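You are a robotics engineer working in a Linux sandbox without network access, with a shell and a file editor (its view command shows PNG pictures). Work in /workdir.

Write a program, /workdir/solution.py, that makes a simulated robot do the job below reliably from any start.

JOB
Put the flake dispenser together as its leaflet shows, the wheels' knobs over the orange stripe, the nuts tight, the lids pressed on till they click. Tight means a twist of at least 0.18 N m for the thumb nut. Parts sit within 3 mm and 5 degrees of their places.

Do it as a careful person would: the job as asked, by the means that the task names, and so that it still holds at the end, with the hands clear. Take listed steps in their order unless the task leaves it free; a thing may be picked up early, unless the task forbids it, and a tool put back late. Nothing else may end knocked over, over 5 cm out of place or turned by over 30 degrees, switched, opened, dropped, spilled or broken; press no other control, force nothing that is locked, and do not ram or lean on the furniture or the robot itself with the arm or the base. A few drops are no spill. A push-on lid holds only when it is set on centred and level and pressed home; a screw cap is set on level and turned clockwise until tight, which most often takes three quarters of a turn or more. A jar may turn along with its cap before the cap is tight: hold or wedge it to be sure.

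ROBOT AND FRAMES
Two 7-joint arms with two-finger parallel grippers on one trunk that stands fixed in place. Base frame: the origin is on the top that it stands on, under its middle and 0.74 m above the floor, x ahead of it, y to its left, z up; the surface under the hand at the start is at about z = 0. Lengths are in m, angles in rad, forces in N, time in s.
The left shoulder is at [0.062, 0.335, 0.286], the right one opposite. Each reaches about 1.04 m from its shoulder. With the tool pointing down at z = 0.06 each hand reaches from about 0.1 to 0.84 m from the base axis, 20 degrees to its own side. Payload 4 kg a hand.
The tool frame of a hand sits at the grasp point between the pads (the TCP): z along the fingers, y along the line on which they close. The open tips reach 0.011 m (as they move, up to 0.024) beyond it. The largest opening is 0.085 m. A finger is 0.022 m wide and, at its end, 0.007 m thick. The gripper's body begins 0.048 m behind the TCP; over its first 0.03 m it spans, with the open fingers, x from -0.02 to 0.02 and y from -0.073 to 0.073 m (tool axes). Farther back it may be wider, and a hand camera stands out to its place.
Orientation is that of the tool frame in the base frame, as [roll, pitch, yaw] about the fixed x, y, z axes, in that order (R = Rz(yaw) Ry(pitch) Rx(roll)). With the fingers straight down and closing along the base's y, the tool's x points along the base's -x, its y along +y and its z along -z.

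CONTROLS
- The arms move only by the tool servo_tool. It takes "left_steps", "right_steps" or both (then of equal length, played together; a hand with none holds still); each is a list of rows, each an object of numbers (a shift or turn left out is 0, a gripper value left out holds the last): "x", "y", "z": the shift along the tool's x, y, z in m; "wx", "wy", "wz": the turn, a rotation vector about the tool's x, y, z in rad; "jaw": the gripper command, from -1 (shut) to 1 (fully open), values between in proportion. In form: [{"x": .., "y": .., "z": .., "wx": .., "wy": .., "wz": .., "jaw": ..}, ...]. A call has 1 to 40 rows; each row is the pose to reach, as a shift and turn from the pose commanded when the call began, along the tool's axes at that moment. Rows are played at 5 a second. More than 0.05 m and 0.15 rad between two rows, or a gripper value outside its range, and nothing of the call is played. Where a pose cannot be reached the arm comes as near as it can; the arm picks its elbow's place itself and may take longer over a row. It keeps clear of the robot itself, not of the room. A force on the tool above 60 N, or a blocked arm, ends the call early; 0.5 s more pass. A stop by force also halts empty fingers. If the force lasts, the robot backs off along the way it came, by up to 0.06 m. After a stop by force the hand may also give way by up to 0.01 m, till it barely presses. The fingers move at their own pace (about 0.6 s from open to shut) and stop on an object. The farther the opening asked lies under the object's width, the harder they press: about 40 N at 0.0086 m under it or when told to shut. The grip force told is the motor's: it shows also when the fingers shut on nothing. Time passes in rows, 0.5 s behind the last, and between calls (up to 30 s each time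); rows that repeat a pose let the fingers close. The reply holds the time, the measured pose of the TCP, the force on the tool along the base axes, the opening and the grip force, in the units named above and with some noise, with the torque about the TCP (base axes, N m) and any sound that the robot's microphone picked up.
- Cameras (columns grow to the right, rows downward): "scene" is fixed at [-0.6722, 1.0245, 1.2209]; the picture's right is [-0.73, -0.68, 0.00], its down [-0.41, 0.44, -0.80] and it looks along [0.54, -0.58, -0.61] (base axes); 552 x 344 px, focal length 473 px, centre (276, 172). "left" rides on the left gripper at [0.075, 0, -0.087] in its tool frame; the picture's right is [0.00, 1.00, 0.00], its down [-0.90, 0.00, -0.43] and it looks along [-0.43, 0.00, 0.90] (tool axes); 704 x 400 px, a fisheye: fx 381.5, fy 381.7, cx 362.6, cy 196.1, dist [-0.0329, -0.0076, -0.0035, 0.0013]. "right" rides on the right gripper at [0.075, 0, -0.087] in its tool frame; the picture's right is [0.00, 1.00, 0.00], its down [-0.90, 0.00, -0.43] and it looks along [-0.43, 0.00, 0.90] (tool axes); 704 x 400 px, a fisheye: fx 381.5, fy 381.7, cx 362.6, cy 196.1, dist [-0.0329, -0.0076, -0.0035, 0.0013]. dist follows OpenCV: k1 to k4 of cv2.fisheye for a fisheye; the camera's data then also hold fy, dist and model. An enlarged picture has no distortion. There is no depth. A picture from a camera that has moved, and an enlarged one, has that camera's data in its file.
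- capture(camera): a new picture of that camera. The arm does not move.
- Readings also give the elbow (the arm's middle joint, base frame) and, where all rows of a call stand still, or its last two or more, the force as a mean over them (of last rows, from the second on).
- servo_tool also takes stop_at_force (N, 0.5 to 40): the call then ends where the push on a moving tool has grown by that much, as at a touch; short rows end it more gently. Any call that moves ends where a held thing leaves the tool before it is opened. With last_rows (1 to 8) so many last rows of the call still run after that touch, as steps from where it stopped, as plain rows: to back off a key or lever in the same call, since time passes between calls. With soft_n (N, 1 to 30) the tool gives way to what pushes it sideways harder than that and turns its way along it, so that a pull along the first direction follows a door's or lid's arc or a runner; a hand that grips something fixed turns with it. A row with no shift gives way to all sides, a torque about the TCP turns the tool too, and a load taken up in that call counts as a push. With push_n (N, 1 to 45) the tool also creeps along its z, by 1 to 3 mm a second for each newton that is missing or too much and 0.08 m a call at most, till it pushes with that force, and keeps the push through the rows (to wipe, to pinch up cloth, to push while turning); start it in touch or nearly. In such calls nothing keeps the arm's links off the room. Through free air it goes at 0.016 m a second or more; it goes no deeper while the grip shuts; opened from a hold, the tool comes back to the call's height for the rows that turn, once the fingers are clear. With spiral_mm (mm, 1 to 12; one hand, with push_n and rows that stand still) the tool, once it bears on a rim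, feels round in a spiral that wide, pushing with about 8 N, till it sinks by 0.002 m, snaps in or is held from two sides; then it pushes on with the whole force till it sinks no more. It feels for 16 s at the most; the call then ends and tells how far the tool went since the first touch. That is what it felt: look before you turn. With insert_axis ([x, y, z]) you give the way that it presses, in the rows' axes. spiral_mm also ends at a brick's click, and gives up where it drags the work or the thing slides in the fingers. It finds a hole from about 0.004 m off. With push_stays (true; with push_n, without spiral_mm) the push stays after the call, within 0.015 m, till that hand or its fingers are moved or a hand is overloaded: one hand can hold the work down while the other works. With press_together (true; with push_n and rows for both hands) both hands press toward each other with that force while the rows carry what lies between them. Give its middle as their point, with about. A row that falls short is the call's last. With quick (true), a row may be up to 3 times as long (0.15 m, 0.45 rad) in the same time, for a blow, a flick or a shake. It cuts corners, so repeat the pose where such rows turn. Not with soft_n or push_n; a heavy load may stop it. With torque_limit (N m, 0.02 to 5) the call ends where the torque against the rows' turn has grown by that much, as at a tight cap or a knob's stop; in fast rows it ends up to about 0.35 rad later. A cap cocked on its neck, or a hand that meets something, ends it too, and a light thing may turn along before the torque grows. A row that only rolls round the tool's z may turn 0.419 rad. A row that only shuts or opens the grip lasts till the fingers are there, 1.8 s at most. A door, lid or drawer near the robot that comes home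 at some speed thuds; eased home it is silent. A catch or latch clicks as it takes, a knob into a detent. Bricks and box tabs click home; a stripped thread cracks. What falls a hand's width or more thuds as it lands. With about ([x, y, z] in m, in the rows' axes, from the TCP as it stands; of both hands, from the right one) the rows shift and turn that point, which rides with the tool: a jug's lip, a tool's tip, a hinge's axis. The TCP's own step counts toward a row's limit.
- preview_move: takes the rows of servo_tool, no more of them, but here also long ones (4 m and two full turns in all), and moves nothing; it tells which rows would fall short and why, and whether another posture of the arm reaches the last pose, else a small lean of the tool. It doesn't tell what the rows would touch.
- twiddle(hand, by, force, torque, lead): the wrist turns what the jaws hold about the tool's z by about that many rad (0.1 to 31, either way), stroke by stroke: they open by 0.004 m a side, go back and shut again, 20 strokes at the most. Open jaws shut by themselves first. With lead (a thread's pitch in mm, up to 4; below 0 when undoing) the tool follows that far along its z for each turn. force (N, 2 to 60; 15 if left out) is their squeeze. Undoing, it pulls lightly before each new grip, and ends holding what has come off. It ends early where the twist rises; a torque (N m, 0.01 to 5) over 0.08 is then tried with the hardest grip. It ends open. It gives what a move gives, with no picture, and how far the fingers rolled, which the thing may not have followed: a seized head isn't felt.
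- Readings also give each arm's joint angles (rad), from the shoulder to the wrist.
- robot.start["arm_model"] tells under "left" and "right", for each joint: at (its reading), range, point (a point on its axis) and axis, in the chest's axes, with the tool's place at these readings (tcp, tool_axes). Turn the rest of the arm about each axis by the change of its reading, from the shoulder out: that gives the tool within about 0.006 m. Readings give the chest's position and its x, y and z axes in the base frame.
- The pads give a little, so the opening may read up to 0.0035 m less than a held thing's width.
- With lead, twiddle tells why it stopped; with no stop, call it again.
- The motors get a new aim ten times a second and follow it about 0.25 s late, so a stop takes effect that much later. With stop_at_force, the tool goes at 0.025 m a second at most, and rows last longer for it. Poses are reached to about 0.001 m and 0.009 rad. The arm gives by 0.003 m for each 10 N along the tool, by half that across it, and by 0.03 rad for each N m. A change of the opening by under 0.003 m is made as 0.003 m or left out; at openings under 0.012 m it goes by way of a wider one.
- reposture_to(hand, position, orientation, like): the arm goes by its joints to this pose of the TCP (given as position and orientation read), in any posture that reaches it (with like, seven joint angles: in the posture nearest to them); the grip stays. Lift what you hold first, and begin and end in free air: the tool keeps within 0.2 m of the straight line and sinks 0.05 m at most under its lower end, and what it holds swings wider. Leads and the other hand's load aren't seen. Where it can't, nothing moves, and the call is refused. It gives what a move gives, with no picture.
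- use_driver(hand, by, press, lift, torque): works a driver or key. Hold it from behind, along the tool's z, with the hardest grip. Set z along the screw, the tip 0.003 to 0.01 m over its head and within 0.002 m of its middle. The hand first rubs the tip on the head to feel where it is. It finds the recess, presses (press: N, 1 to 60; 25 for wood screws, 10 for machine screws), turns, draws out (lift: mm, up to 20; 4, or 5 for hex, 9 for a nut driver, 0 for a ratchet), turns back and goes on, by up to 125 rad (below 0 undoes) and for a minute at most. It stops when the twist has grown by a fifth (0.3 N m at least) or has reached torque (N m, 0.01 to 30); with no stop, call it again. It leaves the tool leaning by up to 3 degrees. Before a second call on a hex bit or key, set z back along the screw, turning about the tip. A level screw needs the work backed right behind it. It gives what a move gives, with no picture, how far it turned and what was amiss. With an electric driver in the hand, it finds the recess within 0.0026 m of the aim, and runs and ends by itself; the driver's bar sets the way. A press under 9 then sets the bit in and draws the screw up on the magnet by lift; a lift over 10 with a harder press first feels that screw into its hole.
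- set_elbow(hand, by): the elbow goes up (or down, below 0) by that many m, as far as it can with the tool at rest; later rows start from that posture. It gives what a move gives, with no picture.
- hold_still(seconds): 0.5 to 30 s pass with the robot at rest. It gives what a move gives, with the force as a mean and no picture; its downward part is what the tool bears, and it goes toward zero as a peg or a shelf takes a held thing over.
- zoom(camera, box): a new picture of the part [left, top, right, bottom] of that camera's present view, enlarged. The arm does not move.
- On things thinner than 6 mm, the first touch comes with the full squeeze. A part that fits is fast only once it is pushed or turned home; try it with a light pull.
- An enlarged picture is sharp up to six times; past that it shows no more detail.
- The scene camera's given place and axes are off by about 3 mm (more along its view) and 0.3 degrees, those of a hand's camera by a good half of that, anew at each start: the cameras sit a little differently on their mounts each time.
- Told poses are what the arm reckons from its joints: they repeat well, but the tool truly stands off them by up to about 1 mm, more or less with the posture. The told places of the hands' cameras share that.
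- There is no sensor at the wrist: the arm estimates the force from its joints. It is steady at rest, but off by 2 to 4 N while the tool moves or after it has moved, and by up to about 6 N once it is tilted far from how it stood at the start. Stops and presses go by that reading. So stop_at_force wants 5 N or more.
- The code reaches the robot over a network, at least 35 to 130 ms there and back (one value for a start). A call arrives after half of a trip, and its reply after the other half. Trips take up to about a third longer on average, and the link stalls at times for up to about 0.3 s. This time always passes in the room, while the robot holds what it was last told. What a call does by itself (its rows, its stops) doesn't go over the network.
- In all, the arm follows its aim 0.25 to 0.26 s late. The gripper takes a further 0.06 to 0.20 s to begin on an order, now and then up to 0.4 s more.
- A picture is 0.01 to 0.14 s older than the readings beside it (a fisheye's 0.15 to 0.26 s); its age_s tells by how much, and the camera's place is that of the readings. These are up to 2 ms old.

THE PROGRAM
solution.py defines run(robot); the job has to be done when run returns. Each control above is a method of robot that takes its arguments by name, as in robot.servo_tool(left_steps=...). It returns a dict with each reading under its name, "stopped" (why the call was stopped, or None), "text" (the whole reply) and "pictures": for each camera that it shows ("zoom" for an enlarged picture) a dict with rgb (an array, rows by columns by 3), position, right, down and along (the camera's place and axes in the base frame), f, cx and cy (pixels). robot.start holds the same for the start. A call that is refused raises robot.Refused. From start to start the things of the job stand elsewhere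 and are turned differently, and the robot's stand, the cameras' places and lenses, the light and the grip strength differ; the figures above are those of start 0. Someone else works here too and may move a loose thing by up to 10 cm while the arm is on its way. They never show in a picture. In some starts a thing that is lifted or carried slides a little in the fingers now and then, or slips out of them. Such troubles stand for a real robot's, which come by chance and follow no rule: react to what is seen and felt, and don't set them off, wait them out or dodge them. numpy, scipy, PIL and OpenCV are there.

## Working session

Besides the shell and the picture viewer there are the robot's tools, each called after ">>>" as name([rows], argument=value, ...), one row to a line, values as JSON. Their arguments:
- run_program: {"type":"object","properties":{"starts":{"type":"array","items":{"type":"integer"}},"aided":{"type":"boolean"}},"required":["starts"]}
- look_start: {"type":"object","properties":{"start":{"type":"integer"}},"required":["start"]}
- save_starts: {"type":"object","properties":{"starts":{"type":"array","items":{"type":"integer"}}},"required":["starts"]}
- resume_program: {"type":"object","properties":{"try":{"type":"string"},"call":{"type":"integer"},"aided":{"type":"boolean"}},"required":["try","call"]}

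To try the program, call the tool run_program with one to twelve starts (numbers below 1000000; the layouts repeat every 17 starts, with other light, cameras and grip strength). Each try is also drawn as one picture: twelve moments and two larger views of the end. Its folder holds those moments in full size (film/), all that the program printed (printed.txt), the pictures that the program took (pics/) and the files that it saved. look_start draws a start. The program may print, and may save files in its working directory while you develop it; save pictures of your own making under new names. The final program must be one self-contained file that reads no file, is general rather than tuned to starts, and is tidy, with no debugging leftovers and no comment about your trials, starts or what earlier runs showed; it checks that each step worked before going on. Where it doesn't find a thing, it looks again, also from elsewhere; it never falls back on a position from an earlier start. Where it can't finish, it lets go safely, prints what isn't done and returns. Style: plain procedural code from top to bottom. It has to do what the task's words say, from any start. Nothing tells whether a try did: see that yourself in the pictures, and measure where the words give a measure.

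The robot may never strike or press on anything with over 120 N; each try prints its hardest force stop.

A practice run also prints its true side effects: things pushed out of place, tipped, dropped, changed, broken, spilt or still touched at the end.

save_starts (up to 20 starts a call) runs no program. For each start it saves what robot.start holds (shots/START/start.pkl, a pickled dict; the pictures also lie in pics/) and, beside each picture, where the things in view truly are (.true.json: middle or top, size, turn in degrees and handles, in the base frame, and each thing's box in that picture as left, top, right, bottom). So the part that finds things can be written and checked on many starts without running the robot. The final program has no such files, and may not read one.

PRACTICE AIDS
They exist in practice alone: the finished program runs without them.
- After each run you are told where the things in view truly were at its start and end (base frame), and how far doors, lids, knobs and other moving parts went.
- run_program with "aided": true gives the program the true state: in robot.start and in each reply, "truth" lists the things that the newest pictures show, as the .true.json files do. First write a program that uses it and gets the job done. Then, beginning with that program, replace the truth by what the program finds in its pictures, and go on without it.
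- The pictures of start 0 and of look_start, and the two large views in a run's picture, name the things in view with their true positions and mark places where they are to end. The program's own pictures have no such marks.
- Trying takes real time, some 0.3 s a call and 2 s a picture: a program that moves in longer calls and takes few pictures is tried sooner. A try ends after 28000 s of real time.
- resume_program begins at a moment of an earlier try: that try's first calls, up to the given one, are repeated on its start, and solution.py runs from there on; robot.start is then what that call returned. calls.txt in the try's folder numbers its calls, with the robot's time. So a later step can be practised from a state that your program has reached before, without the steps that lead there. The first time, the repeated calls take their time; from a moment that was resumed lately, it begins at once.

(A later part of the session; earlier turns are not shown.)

```bash
cd /workdir && ls && wc -l src/*.py dev/*.py && cat src/10_geom.py src/20_models.py
```

```text
dev
pics
runs
shots
solution.py
src
start0
tab.py
tab.txt
v
  177 src/10_geom.py
   94 src/20_models.py
  191 src/30_vision.py
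  151 src/35_search.py
  144 src/40_motion.py
   30 dev/cal1.py
   35 dev/dims1.py
   51 dev/e2.py
   11 dev/e3.py
   27 dev/hook.py
   46 dev/lib0.py
    9 dev/mont.py
    3 dev/pre.py
   67 dev/tools.py
 1036 total
"""Assembles the flake dispenser with two arms, guided by the hand cameras.

Every thing on the table is modelled as boxes and cylinders. The models are found in
pictures by their edges and colours, and the same models serve to plan grasps that touch
nothing else. Poses are 4 x 4 matrices in the base frame, in metres.
"""
from functools import lru_cache
from itertools import product
from types import SimpleNamespace as Record

import cv2
import numpy as np
from scipy import ndimage
from scipy.spatial.transform import Rotation

MM = 0.001
DEG = np.pi / 180
X, Y, Z = np.eye(3)


# ---------------------------------------------------------------- poses

def shift(x=0.0, y=0.0, z=0.0):
    pose = np.eye(4)
    pose[:3, 3] = x, y, z
    return pose


def turn(vector):
    pose = np.eye(4)
    pose[:3, :3] = cv2.Rodrigues(np.asarray(vector, float))[0]
    return pose


def inverse(pose):
    return np.linalg.inv(pose)


def carry(pose, points):
    return points @ pose[:3, :3].T + pose[:3, 3]


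def unit(vectors):
    return vectors / (np.linalg.norm(vectors, axis=-1, keepdims=True) + 1e-12)


def nudged(pose, step):
    """The pose after a shift and a turn (six numbers) along its own axes."""
    return pose @ shift(*step[:3]) @ turn(step[3:])


def step_between(start, end):
    """The shift and turn, along the axes of start, that lead to end."""
    change = inverse(start) @ end
    return np.r_[change[:3, 3], Rotation.from_matrix(change[:3, :3]).as_rotvec()]


def gap(start, end):
    """Distance and angle between two poses."""
    step = step_between(start, end)
    return np.linalg.norm(step[:3]), np.linalg.norm(step[3:])


def raised(pose, height):
    return shift(z=height) @ pose


# ---------------------------------------------------------------- solid models

HOLE, CLEAR, METAL, GREY, WOOD, WHITE, BLACK, TEAL, ORANGE = range(9)


def block(colour, length, width, bottom, top, x=0, y=0):
    """A box given in mm, as a row: middle, half sizes, roundness, colour."""
    sizes = [x, y, (bottom + top) / 2, length / 2, width / 2, (top - bottom) / 2]
    return [size * MM for size in sizes] + [0, colour]


def drum(colour, diameter, bottom, top, x=0, y=0):
    """A cylinder along z, as a row like that of a block."""
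    return block(colour, diameter, diameter, bottom, top, x, y)[:6] + [1, colour]


def distances(solids, points):
    """Signed distance of every point (rows) from every solid (columns)."""
    offset = points[:, None] - solids[:, :3]
    out = np.abs(offset) - solids[:, 3:6]
    drums = solids[:, 6] > 0
    out[:, drums, 0] = np.hypot(offset[:, drums, 0], offset[:, drums, 1]) - solids[drums, 3]
    out[:, drums, 1] = -1
    return np.sqrt((np.maximum(out, 0) ** 2).sum(2)) + np.minimum(out.max(2), 0)


def clearance(solids, points):
    """Signed distance of every point from the body that the solids and holes make."""
    apart = distances(solids, points)
    holes = solids[:, 7] == HOLE
    return np.maximum(apart[:, ~holes].min(1), -apart[:, holes].min(1, initial=1))


def first_hit(solids, eye, rays):
    """Where each ray first meets opaque material, in ray lengths; inf where it does not."""
    solids = solids[solids[:, 7] != CLEAR]
    holes, drums = solids[:, 7] == HOLE, solids[:, 6] > 0
    half = solids[:, 3:6] + 1e-6 * holes[:, None]
    start = eye - solids[:, :3]
    slope = 1 / (rays[:, None] + 1e-12)
    enter = -start * slope - half * np.abs(slope)
    leave = -start * slope + half * np.abs(slope)
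    flat = (rays[:, :2] ** 2).sum(1, keepdims=True) + 1e-15
    middle = -(rays[:, :2] @ start[drums, :2].T) / flat
    square = middle ** 2 - ((start[drums, :2] ** 2).sum(1) - half[drums, 0] ** 2) / flat
    chord = np.where(square > 0, np.sqrt(np.abs(square)), -1)
    enter[:, drums, :2] = (middle - chord)[..., None]
    leave[:, drums, :2] = (middle + chord)[..., None]
    enter, leave = enter.max(2), leave.min(2)
    probes = np.where(holes, leave, enter) + 1e-7
    within = (probes[..., None] > enter[:, None]) & (probes[..., None] < leave[:, None])
    filled = within[..., ~holes].any(2) & ~within[..., holes].any(2) & (probes > 0)
    return np.where(filled, probes, np.inf).min(1)


def spread(half, spacing):
    """Evenly spaced places between -1 and 1 on a line of the given half length."""
    count = max(1, round(2 * half / spacing))
    return (np.arange(count) + 0.5) * 2 / count - 1


def sharp_edges(solids, spacing):
    """Points on the edges of a body, with their directions and the solid of each."""
    points, directions, owners = [], [], []
    for owner, solid in enumerate(solids):
        found = []
        if solid[6]:
            for angle, end in product(np.pi * spread(np.pi * solid[3], 0.7 * spacing), (-1, 1)):
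                found.append(([np.cos(angle), np.sin(angle), end], [-np.sin(angle), np.cos(angle), 0]))
        else:
            for axis, a, b in product(range(3), (-1, 1), (-1, 1)):
                if solid[3 + axis] > 1.7 * MM:
                    found += [(np.roll([place, a, b], axis), np.roll(X, axis))
                              for place in spread(solid[3 + axis], spacing)]
        points += [solid[:3] + solid[3:6] * place for place, _ in found]
        directions += [direction for _, direction in found]
        owners += [owner] * len(found)
    points, directions, owners = np.array(points), np.array(directions, float), np.array(owners)
    first = np.where(np.abs(directions[:, 2:]) > 0.5, X, Z)
    second = np.cross(directions, first)
    filled = sum(clearance(solids, points + 0.05 * MM * (a * first + b * second)) < 0
                 for a, b in product((-1, 1), (-1, 1)))
    real = filled % 2 == 1
    return points[real], directions[real], owners[real]


def surface_points(solids, spacing):
    """Points all over the outside of a body, for collision tests."""
    clouds = []
    for solid in solids[solids[:, 7] != HOLE]:
        lines = [np.linspace(-1, 1, int(np.ceil(2 * half / spacing)) + 1) for half in solid[3:6]]
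        grid = np.stack(np.meshgrid(*lines), -1).reshape(-1, 3)
        grid = grid[np.abs(grid).max(1) == 1]
        if solid[6]:
            grid[:, :2] = unit(grid[:, :2]) * np.abs(grid[:, :2]).max(1, keepdims=True)
        clouds.append(solid[:3] + grid * solid[3:6])
    points = np.vstack(clouds)
    return points[np.abs(clearance(solids, points)) < 0.6 * MM]


def model(solids, bevel=0.5, spacing=3):
    solids = np.array(solids, float)
    points, directions, owners = sharp_edges(solids, spacing * MM)
    skin = surface_points(solids, max(4, spacing) * MM)
    middle = (skin.min(0) + skin.max(0)) / 2
    return Record(solids=solids, points=points, directions=directions, owners=owners, skin=skin,
                  bevel=bevel * MM, spacing=spacing * MM, middle=middle,
                  radius=np.linalg.norm(skin - middle, axis=1).max())


# ---------------------------------------------------------------- the things of the job

SIDES = (-1, 1)


def frame(colour, outer, inner, bottom, top, x=0, y=0):
    """A square tube."""
    return [block(colour, outer, outer, bottom, top, x, y), block(HOLE, inner, inner, bottom, top, x, y)]


# The base has its stripe toward -y, a chute its slots along y, a wheel its knob toward -z.
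SHAPES = {
    "base": model([block(WHITE, 260, 120, 0, 18), block(HOLE, 152, 57, 13, 18),
                   block(ORANGE, 150, 14, 18, 18.2, y=-45),
                   *[drum(METAL, 8, 18, 113, x=108 * side) for side in SIDES]], bevel=1.5, spacing=6),
    "catcher": model([block(TEAL, 150, 55, -10, 10), block(HOLE, 144.8, 49.8, -7.3, 10)], spacing=5),
    "pillar": model([drum(METAL, 22, -35, 35), drum(HOLE, 9, -34, 34),
                     drum(HOLE, 11.4, 34, 35), drum(HOLE, 11.4, -35, -34)]),
    "plate": model([block(WHITE, 250, 56, -4, 4),
                    *[block(HOLE, 37.2, 37.2, -4, 4, x=45 * side) for side in SIDES],
                    *[block(HOLE, 9.4, 9.4, -4, 4, x=108 * side) for side in SIDES]], spacing=5),
    "nut": model([drum(BLACK, 27.7, -8, 8), drum(HOLE, 8.4, -8, 8)], spacing=2.5),
    "chute": model([block(TEAL, 52, 52, -17, 35), block(TEAL, 36, 36, -35, -17),
                    block(HOLE, 46.4, 46.4, -14, 35), block(HOLE, 31.8, 31.8, -35, -14),
                    *[block(HOLE, 9.2, 2.8, 1, 35, y=24.6 * side) for side in SIDES]]),
    "wheel": model([drum(BLACK, 31, -41, -26.7), drum(WHITE, 8, -26.7, 40.5), drum(ORANGE, 35, -14.7, 26.5)]),
    "hopper": model([*frame(WHITE, 59, 58, 43, 47), block(CLEAR, 58, 58, -38, 43),
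                     *frame(WHITE, 44.8, 38.6, -47, -38)], bevel=0.2, spacing=4),
    "lid": model([block(ORANGE, 60, 60, -6, -2), drum(ORANGE, 22, -2, 13), block(ORANGE, 52, 52, -14, -6)], bevel=1),
    "pillar board": model([block(GREY, 260, 260, 0, 8),
                           *[block(WOOD, 8, 66, 8, 22, x=85 * side, y=90) for side in SIDES],
                           *[drum(WOOD, 7, 8, 23, x=x, y=-90) for x in (-97.5, -32.5, 32.5, 97.5)]], spacing=8),
    "hopper board": model([block(GREY, 260, 260, 0, 8),
                           *[row for side in SIDES for row in frame(WOOD, 52, 38, 8, 28, x=90 * side)],
                           *[row for side in SIDES for row in frame(WOOD, 58, 47, 8, 20, x=90 * side, y=90)],
                           *[row for y in (0, 90) for row in frame(WOOD, 60, 54, 8, 18, y=y)],
                           *[block(WOOD, 10, 40, 8, 14, x=x, y=-88) for x in (-89, -51, 51, 89)]], spacing=8),
    "leaflet": model([block(WHITE, 420, 322, -2, 0)], spacing=12),
}
LEAFLET_UP = np.array([0, np.sin(55 * DEG), np.cos(55 * DEG)])

# For each kind: how many there are, how often it repeats in a turn about its z (0: it is round),
# whether it is the same upside down, and which of its axes may point up when it is at rest.
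KINDS = {
    "base": Record(count=1, folds=1, flips=False, ups=[Z]),
    "leaflet": Record(count=1, folds=1, flips=False, ups=[LEAFLET_UP]),
    "pillar board": Record(count=1, folds=1, flips=False, ups=[Z]),
    "hopper board": Record(count=1, folds=1, flips=False, ups=[Z]),
    "catcher": Record(count=1, folds=2, flips=False, ups=[Z, -Z, Y]),
    "plate": Record(count=1, folds=2, flips=True, ups=[Z]),
    "chute": Record(count=2, folds=2, flips=False, ups=[Z, X, Y, -Z]),
    "lid": Record(count=2, folds=4, flips=False, ups=[Z, -Z]),
    "wheel": Record(count=2, folds=0, flips=False, ups=[X, Z]),
    "nut": Record(count=2, folds=0, flips=True, ups=[Z, X]),
    "hopper": Record(count=2, folds=4, flips=False, ups=[Z, X, -Z]),
    "pillar": Record(count=2, folds=0, flips=True, ups=[Z, X]),
}
FURNISHINGS = ("base", "leaflet", "pillar board", "hopper board")


def standing_on(up):
    """The turn that brings a direction of a model to point up."""
    axis = np.cross(up, Z)
    return turn((unit(axis) if axis.any() else X) * np.arccos(np.clip(up[2], -1, 1)))


@lru_cache(maxsize=None)
def gripper_with_gap(millimetres):
    half = millimetres / 2
    tip = fingertip(millimetres * MM) / MM
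    solids = [block(BLACK, 66, 84, -142, -66), block(BLACK, 28, 30, -96, -58, x=-34),
              block(BLACK, 70, 34, -124, -79, x=66), block(WHITE, 50, 94, -172, -138, x=55),
              drum(WHITE, 78, -260, -142), drum(WHITE, 110, -355, -260)]
    knuckle = 62 + half * 0.25
    for side in SIDES:
        for length, inner, outer, back, front in [
                (22, half, half + 7.5, tip - 38, tip), (15, half + 7, half + 13.5, tip - 40, tip - 6),
                (35, half + 1, half + 16, tip - 54, tip - 37), (27, half + 10, half + 33, tip - 62, tip - 44),
                (39, min(half, 0.5 * half + 5), 0.5 * half + 48, -72, tip - 54), (27, 0, knuckle, -98, -62)]:
            solids.append(block(BLACK, length, outer - inner, back, front, y=side * (inner + outer) / 2))
    solids = np.array(solids)
    return Record(solids=solids, skin=surface_points(solids, 40 * MM))


def fingertip(width):
    """How far the fingertips reach beyond the TCP at an opening; they swing on links."""
    return np.sqrt(0.0575 ** 2 - (width / 2 - 0.0057) ** 2) - 0.033


def gripper(width):
    """The model of a hand with its camera and wrist, in the tool frame."""
    return gripper_with_gap(round(width / MM))
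```

```bash
cd /workdir && cat src/30_vision.py src/35_search.py
```

```text
# ---------------------------------------------------------------- fitting models to pictures

# How each colour differs from its surroundings, in brightness and in redness.
CONTRAST = np.zeros((9, 2))
CONTRAST[[WOOD, WHITE, BLACK, TEAL, ORANGE]] = [0.3, 1], [1, 0], [-1, 0], [0, -1], [0, 1]
TAPS = np.linspace(-1, 1, 27)


def tones(rgb):
    """Log brightness and redness (below zero for teal) of every pixel."""
    rgb = rgb.astype(np.float32)
    total = rgb.sum(2) + 30
    return np.dstack([np.log(total), (2 * rgb[..., 0] - rgb[..., 1] - rgb[..., 2]) / total])


def camera_pose(picture):
    pose = np.eye(4)
    pose[:3] = np.column_stack([picture[key] for key in ("right", "down", "along", "position")])
    pose[:3, :3] = Rotation.from_matrix(pose[:3, :3]).as_matrix()
    return pose


def make_view(picture, correction, screens):
    """A pinhole picture with its camera's pose; screens are (model, pose) pairs in the way."""
    told = camera_pose(picture)
    layers = [cv2.GaussianBlur(tones(picture["rgb"]), (0, 0), 0.7)]
    for _ in range(3):
        layers.append(cv2.pyrDown(layers[-1]))
    return Record(told=told, camera=told @ correction, focal=picture["f"], layers=layers, screens=screens,
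                  centre=np.array([picture["cx"], picture["cy"]]) - 0.5, usual=np.median(layers[3], axis=(0, 1)),
                  size=np.array(picture["rgb"].shape[1::-1]))


def project(view, points):
    local = (points - view.camera[:3, 3]) @ view.camera[:3, :3]
    return local[..., :2] / np.maximum(local[..., 2:], 1e-3) * view.focal + view.centre


def in_sight(view, points, screens=()):
    """Which points lie in the picture with nothing in front of them."""
    pixels = project(view, points)
    seen = ((pixels > 4) & (pixels < view.size - 5)).all(1)
    for shape, pose in [*view.screens, *screens]:
        back = inverse(pose)
        eye = carry(back, view.camera[:3, 3])
        seen[seen] = first_hit(shape.solids, eye, carry(back, points[seen]) - eye) > 0.995
    return seen


def outline(shape, eye):
    """The edges seen from eye, all in the model's frame.

    Gives the points, their directions, their normals across the line of sight and their
    colours. On the silhouette the normals point outward; other edges have the colour HOLE.
    """
    points, directions, owners = [shape.points], [shape.directions], [shape.owners]
    for owner, solid in enumerate(shape.solids):
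        toward = eye[:2] - solid[:2]
        if solid[6] and solid[7] != HOLE and np.hypot(*toward) > 1.5 * solid[3]:
            for side in (-1, 1):
                angle = np.arctan2(toward[1], toward[0]) + side * np.arccos(solid[3] / np.hypot(*toward))
                line = np.outer(spread(solid[5], shape.spacing), Z) + [np.cos(angle), np.sin(angle), 0]
                points.append(solid[:3] + line * solid[3:6])
                directions.append(np.tile(Z, (len(line), 1)))
                owners.append(np.full(len(line), owner))
    points, directions, owners = np.vstack(points), np.vstack(directions), np.concatenate(owners)
    rays = points - eye
    normals = np.cross(directions, unit(rays))
    seen = first_hit(shape.solids, eye, rays) > 1 - 0.3 * MM / np.linalg.norm(rays, axis=1)
    seen &= np.linalg.norm(normals, axis=1) > 0.3
    points, directions, owners, rays = points[seen], directions[seen], owners[seen], rays[seen]
    normals = unit(normals[seen])
    free = [np.isinf(first_hit(shape.solids, eye, rays + side * 0.1 * MM * normals)) for side in (1, -1)]
    normals[free[1]] *= -1
    rim = free[0] != free[1]
    first = np.where(np.abs(directions[:, 2:]) > 0.5, X, Z)
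    slant = np.abs((normals * first).sum(1))
    rounding = shape.bevel * (slant + np.sqrt(np.abs(1 - slant ** 2)) - 1) * rim
    colours = shape.solids[owners, 7].astype(int)
    colours = np.where(rim | (colours == CLEAR), colours, HOLE)
    return Record(points=points - rounding[:, None] * normals, directions=directions, normals=normals,
                  colours=colours, owners=owners)


def find_edges(shape, pose, view, reach, screens=()):
    """Looks for edges in the picture within reach of each edge of the model.

    Gives, for each edge point, the offsets along its normal and the strengths (0 to 1) of the
    picture's edges there; None if hardly any of the model is in sight.
    """
    eye = carry(inverse(pose), view.camera[:3, 3])
    edges = outline(shape, eye)
    seen = in_sight(view, carry(pose, edges.points), screens)
    if seen.sum() < 12:
        return None
    points, normals, colours = edges.points[seen], edges.normals[seen], edges.colours[seen]
    pixel = np.median(np.linalg.norm(points - eye, axis=1)) / view.focal
    reach = max(reach, 4 * pixel)
    pitch = reach * (TAPS[1] - TAPS[0])
    level = int(np.clip(np.round(np.log2(1.3 * pitch / pixel)), 0, 3))
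    across = points[:, None] + reach * TAPS[:, None] * normals[:, None]
    profile = 0
    for along in (-0.3, -0.1, 0.1, 0.3):
        places = across + along * min(shape.spacing, 4 * MM) * edges.directions[seen][:, None]
        pixels = (project(view, carry(pose, places)) / 2 ** level).astype(np.float32)
        profile = profile + cv2.remap(view.layers[level], pixels, None, cv2.INTER_CUBIC,
                                      borderMode=cv2.BORDER_REPLICATE) / 4
    drop = (profile[:, :-2] - profile[:, 2:]) * 1.5 * pixel * 2 ** level / pitch
    size = np.linalg.norm(drop, axis=2)
    expected = CONTRAST[colours]
    telling = expected.any(1)
    size[telling] = np.maximum((drop * expected[:, None]).sum(2), 0.2 * size)[telling]
    before, peak, after = size[:, :-2], size[:, 1:-1], size[:, 2:]
    fine = np.clip(0.5 * (after - before) / np.maximum(2 * peak - before - after, 1e-9), -0.5, 0.5)
    faint = np.where(telling, 0.12, np.where(colours == CLEAR, 0.04, 0.08))[:, None]
    strength = ((peak > before) & (peak >= after)) * peak ** 2 / (peak ** 2 + faint ** 2)
    return Record(points=points, normals=normals, colours=colours, owners=edges.owners[seen], pixel=pixel,
                  offsets=reach * TAPS[2:-2] + fine * pitch, strength=strength,
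                  pull=strength * np.sqrt(peak / (peak.max(1, keepdims=True) + 1e-9)),
                  weight=np.where(colours == HOLE, 0.4, np.where(colours == CLEAR, 0.25, 1.0)))


def solve_edges(finds, slopes, widths, drift, freedom):
    """The step of the unknowns that lays most model edges on picture edges.

    slopes tell how the edge points move with the unknowns; widths are the shrinking
    tolerances; drift is how far the unknowns already are from their guess, and freedom how far
    they are expected to be at most.
    """
    offsets, pull = np.vstack([f.offsets for f in finds]), np.vstack([f.pull for f in finds])
    weight = np.concatenate([f.weight for f in finds])
    grain = np.concatenate([np.full(len(f.points), 0.6 * f.pixel) for f in finds])
    slopes = np.vstack(slopes)
    stiffness = 1 / np.asarray(freedom) ** 2
    step = np.zeros(len(stiffness))
    for width in widths:
        width = np.hypot(width, grain)
        miss = offsets - (slopes @ step)[:, None]
        belief = pull * np.exp(-0.5 * (miss / width[:, None]) ** 2)
        belief *= (0.2 * weight / width ** 2 / (belief.sum(1) + 0.2))[:, None]
        system = slopes.T @ (slopes * belief.sum(1)[:, None]) + np.diag(stiffness)
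        step += np.linalg.solve(system, slopes.T @ (belief * miss).sum(1) - stiffness * (drift + step))
    return step


def edge_slopes(find, frame):
    """How edge points move along their normals as the model shifts and turns in some frame.

    frame is the model's pose in that frame.
    """
    normals = find.normals @ frame[:3, :3].T
    return np.hstack([normals, np.cross(carry(frame, find.points), normals)])


def freedom(shifts, turns):
    """Six tolerances from mm and degrees; each may be one number or three."""
    return np.r_[np.ones(3) * shifts * MM, np.ones(3) * turns * DEG]


def agreement(finds):
    """The share of the models' edges that the pictures show where they should be."""
    total = hits = 0
    for find in finds:
        width = np.hypot(0.5 * MM, 0.9 * find.pixel)
        hits += find.weight @ (find.strength * np.exp(-0.5 * (find.offsets / width) ** 2)).max(1)
        total += find.weight.sum()
    return hits / (total + 3)


def fit(pieces, guess, views, loose, reach=6 * MM, screens=()):
    """Refines the pose of a rigid group of (model, pose in the group) pieces.

    Gives the pose and how well the pictures agree with it.
    """
    pose = guess
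    while True:
        placed = [(shape, pose @ place) for shape, place in pieces]
        finds, slopes = [], []
        for view, (index, (shape, place)) in product(views, enumerate(pieces)):
            others = [*screens, *placed[:index], *placed[index + 1:]]
            find = find_edges(shape, pose @ place, view, max(reach, 1.5 * MM), others)
            if find:
                finds.append(find)
                slopes.append(edge_slopes(find, place))
        if not finds or reach < 0.7 * MM:
            return pose, agreement(finds)
        widths = reach * np.geomspace(0.5, 0.2, 8)
        pose = nudged(pose, solve_edges(finds, slopes, widths, step_between(guess, pose), loose))
        reach /= 2


# ---------------------------------------------------------------- searching pictures for things

VOXEL = 3 * MM
HEADINGS = 8
TELLING_COLOURS = (WOOD, WHITE, BLACK, TEAL, ORANGE)


def colour_shares(tone, usual):
    """How much each tone looks like each of the telling colours, from 0 to 1."""
    light, red = tone[..., 0] - usual[0], tone[..., 1] - usual[1]
    teal, orange = np.clip((-red - 0.12) / 0.12, 0, 1), np.clip((red - 0.38) / 0.15, 0, 1)
    plain = 1 - teal - orange
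    return np.stack([np.clip((red - 0.1) / 0.1, 0, 1) * plain, np.clip((light - 0.1) / 0.25, 0, 1) * plain,
                     np.clip((-light - 0.25) / 0.35, 0, 1) * plain, teal, orange], -1)


def overhead_clues(view):
    """Edges by heading and colours of a view, redrawn as if the camera looked straight down.

    Gives the layers, the last of which marks what is in sight, and their focal length.
    """
    eye, focal = view.camera[:3, 3], 130
    slants = (np.arange(-450, 450, dtype=np.float32) + 0.5) / (3 * focal)
    ground = eye + eye[2] * np.dstack([*np.meshgrid(slants, slants, indexing="ij"), -np.ones((900, 900))])
    level = int(np.clip(np.log2(view.focal / (3 * focal)), 0, 3))
    tone = cv2.remap(view.layers[level], (project(view, ground) / 2 ** level).astype(np.float32), None,
                     cv2.INTER_LINEAR, borderMode=cv2.BORDER_REPLICATE)
    seen = in_sight(view, ground[4::9, 4::9].reshape(-1, 3)).reshape(100, 100)
    seen = np.kron(ndimage.binary_erosion(seen), np.ones((3, 3), np.float32))
    along_x, along_y = (cv2.Sobel(tone, cv2.CV_32F, *order, scale=0.375) for order in ((0, 1), (1, 0)))
    energy = (along_x ** 2 + along_y ** 2).sum(2)
    doubled = np.arctan2(2 * (along_x * along_y).sum(2), (along_x ** 2 - along_y ** 2).sum(2))
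    strength = energy / (energy + 0.01) * (energy > 0.4 * cv2.dilate(energy, np.ones((3, 3))))
    layers = []
    for heading in range(HEADINGS):
        response = strength * np.clip(3 * np.cos(doubled - 2 * np.pi * heading / HEADINGS) - 1.6, 0, 1)
        layers.append(cv2.dilate(response, np.ones((3, 3))))
    layers += list(np.moveaxis(colour_shares(tone, view.usual), 2, 0))
    layers = [cv2.resize(layer, (300, 300), interpolation=cv2.INTER_AREA) * seen for layer in layers]
    return np.dstack([*layers, seen]), focal


def clue_volume(views, low, high):
    """For each voxel of a box, the mean of the clues that the views show there, from 0 to 255."""
    low = np.asarray(low, float)
    xs, ys, zs = (np.arange(low[axis], high[axis], VOXEL) for axis in range(3))
    maps = [(view.camera[:3, 3], *overhead_clues(view)) for view in views]
    clues = np.zeros((HEADINGS + len(TELLING_COLOURS), len(zs), len(xs), len(ys)), np.uint8)
    for level, z in enumerate(zs):
        total = np.zeros((len(xs), len(ys), len(clues) + 1), np.float32)
        for eye, layers, focal in maps:
            rows, columns = ((places - at) * focal / max(eye[2] - z, 0.01) + len(layers) / 2
                             for places, at in zip((xs, ys), eye))
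            (top, bottom), (left, right) = (np.searchsorted(line, (0, len(layers))) for line in (rows, columns))
            total[top:bottom, left:right] += layers[rows[top:bottom].astype(int)][:, columns[left:right].astype(int)]
        clues[:, level] = np.moveaxis(255 * total[..., :-1] / (total[..., -1:] + 0.3), 2, 0)
    return Record(low=low, clues=clues)


def coloured_patches(shape, eye):
    """Points of a model's telling colours that are seen from eye, and those colours."""
    targets = shape.skin[::max(1, len(shape.skin) // 150)]
    rays = 0.85 * targets + 0.15 * shape.middle - eye
    depth = first_hit(shape.solids, eye, rays)
    points = eye + (rays * np.minimum(depth, 9)[:, None])[np.isfinite(depth)]
    opaque = shape.solids[shape.solids[:, 7] > CLEAR]
    colours = opaque[np.abs(distances(opaque, points)).argmin(1), 7].astype(int)
    return points[colours >= WOOD], colours[colours >= WOOD]


def evenly(count, most):
    return np.unique(np.linspace(0, count - 1, min(count, most)).round().astype(int))


def propose(volume, kind, up, heights, most):
    """The likeliest poses, with their scores, of a thing whose direction up points upward.

    heights bounds where its lowest point may be.
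    """
    shape, tipped = SHAPES[kind], standing_on(up)
    edges = outline(shape, shape.middle + 0.5 * up)
    level = np.flatnonzero((np.abs(edges.directions @ up) < 0.45) & (edges.colours != CLEAR))
    inner = edges.colours[level] == HOLE
    chosen = np.r_[level[~inner][evenly((~inner).sum(), 36)], level[inner][evenly(inner.sum(), 12)]]
    patches, colours = coloured_patches(shape, shape.middle + 0.5 * up)
    tinted = [index for colour in set(colours) if kind != "hopper"
              for index in np.flatnonzero(colours == colour)[evenly((colours == colour).sum(), 20)]]
    points = np.vstack([edges.points[chosen], patches[tinted]]) - shape.middle
    below = -((shape.skin - shape.middle) @ up).min()
    _, levels, rows, columns = volume.clues.shape
    rises = np.round(points @ up / VOXEL).astype(int)
    first, last = np.round((np.array(heights) + below - volume.low[2]) / VOXEL).astype(int)
    first, last = max(first, 0), min(last + 1, levels)
    margin = int(np.linalg.norm(carry(tipped, points)[:, :2], axis=1).max() / VOXEL) + 2
    clues = np.pad(volume.clues, ((0, 0), (0, 0), (margin, margin), (margin, margin)))
    folds = KINDS[kind].folds if abs(up[2]) == 1 else 1
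    yaws = np.linspace(0, 2 * np.pi / max(folds, 1), int(3 * margin / folds) if folds else 1, endpoint=False)
    best = np.zeros((last - first, rows, columns), np.uint16)
    best_yaw = np.zeros(best.shape, np.float32)
    for yaw in yaws:
        facing = turn(Z * yaw) @ tipped
        across = carry(facing, edges.directions[chosen])
        headings = np.round(np.arctan2(across[:, 0], -across[:, 1]) * HEADINGS / np.pi).astype(int) % HEADINGS
        channels = np.r_[headings, HEADINGS + colours[tinted] - WOOD].astype(int)
        cells = np.round(carry(facing, points)[:, :2] / VOXEL).astype(int) + margin
        total = np.zeros_like(best)
        for channel, rise, (row, column) in zip(channels, rises, cells):
            if first + rise >= 0 and last + rise <= levels:
                total += clues[channel, first + rise:last + rise, row:row + rows, column:column + columns]
        np.putmask(best_yaw, total > best, yaw)
        np.maximum(best, total, out=best)
    flat, found = best.max(0), []
    for _ in range(most):
        row, column = np.unravel_index(flat.argmax(), flat.shape)
        height = best[:, row, column].argmax()
        place = shift(*volume.low + VOXEL * np.array([row, column, first + height]))
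        pose = place @ turn(Z * best_yaw[height, row, column]) @ tipped @ shift(*-shape.middle)
        found.append((flat[row, column] / 255 / len(points), pose))
        flat[max(row - 5, 0):row + 6, max(column - 5, 0):column + 6] = 0
    return found


def colour_agreement(shape, pose, views):
    """The share of a model's coloured surface that has that colour in the pictures."""
    shares = [0.5]
    for view in views:
        points, colours = coloured_patches(shape, carry(inverse(pose), view.camera[:3, 3]))
        points = carry(pose, points)
        seen = in_sight(view, points) & (colours > WHITE)
        columns, rows = project(view, points[seen]).round().astype(int).T
        tints = colour_shares(view.layers[0][rows, columns], view.usual)
        shares += list(tints[np.arange(len(tints)), colours[seen] - WOOD])
    return np.mean(shares) if len(shares) > 1 else 1.0


def best_views(kind, pose, views, most=4):
    """The views that show most of a thing, and most closely."""
    shape = SHAPES[kind]
    points = carry(pose, shape.skin[evenly(len(shape.skin), 30)])
    worth = [in_sight(view, points).mean() ** 2 / np.linalg.norm(view.camera[:3, 3] - pose[:3, 3]) for view in views]
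    return [views[index] for index in np.argsort(worth)[::-1][:most] if worth[index] > 0.3 * max(worth)]


def settle(kind, guess, views, reach=7 * MM, screens=()):
    """Fits a thing that lies about to the views. Gives its pose and a score from 0 to 1."""
    views = best_views(kind, guess, views)
    loose = freedom(8, 15 if kind not in FURNISHINGS else 1 if kind == "leaflet" else [0.01, 0.01, 5])
    pose, score = fit([(SHAPES[kind], np.eye(4))], guess, views, loose, reach, screens)
    return pose, score * (0.3 + 0.7 * colour_agreement(SHAPES[kind], pose, views))
```

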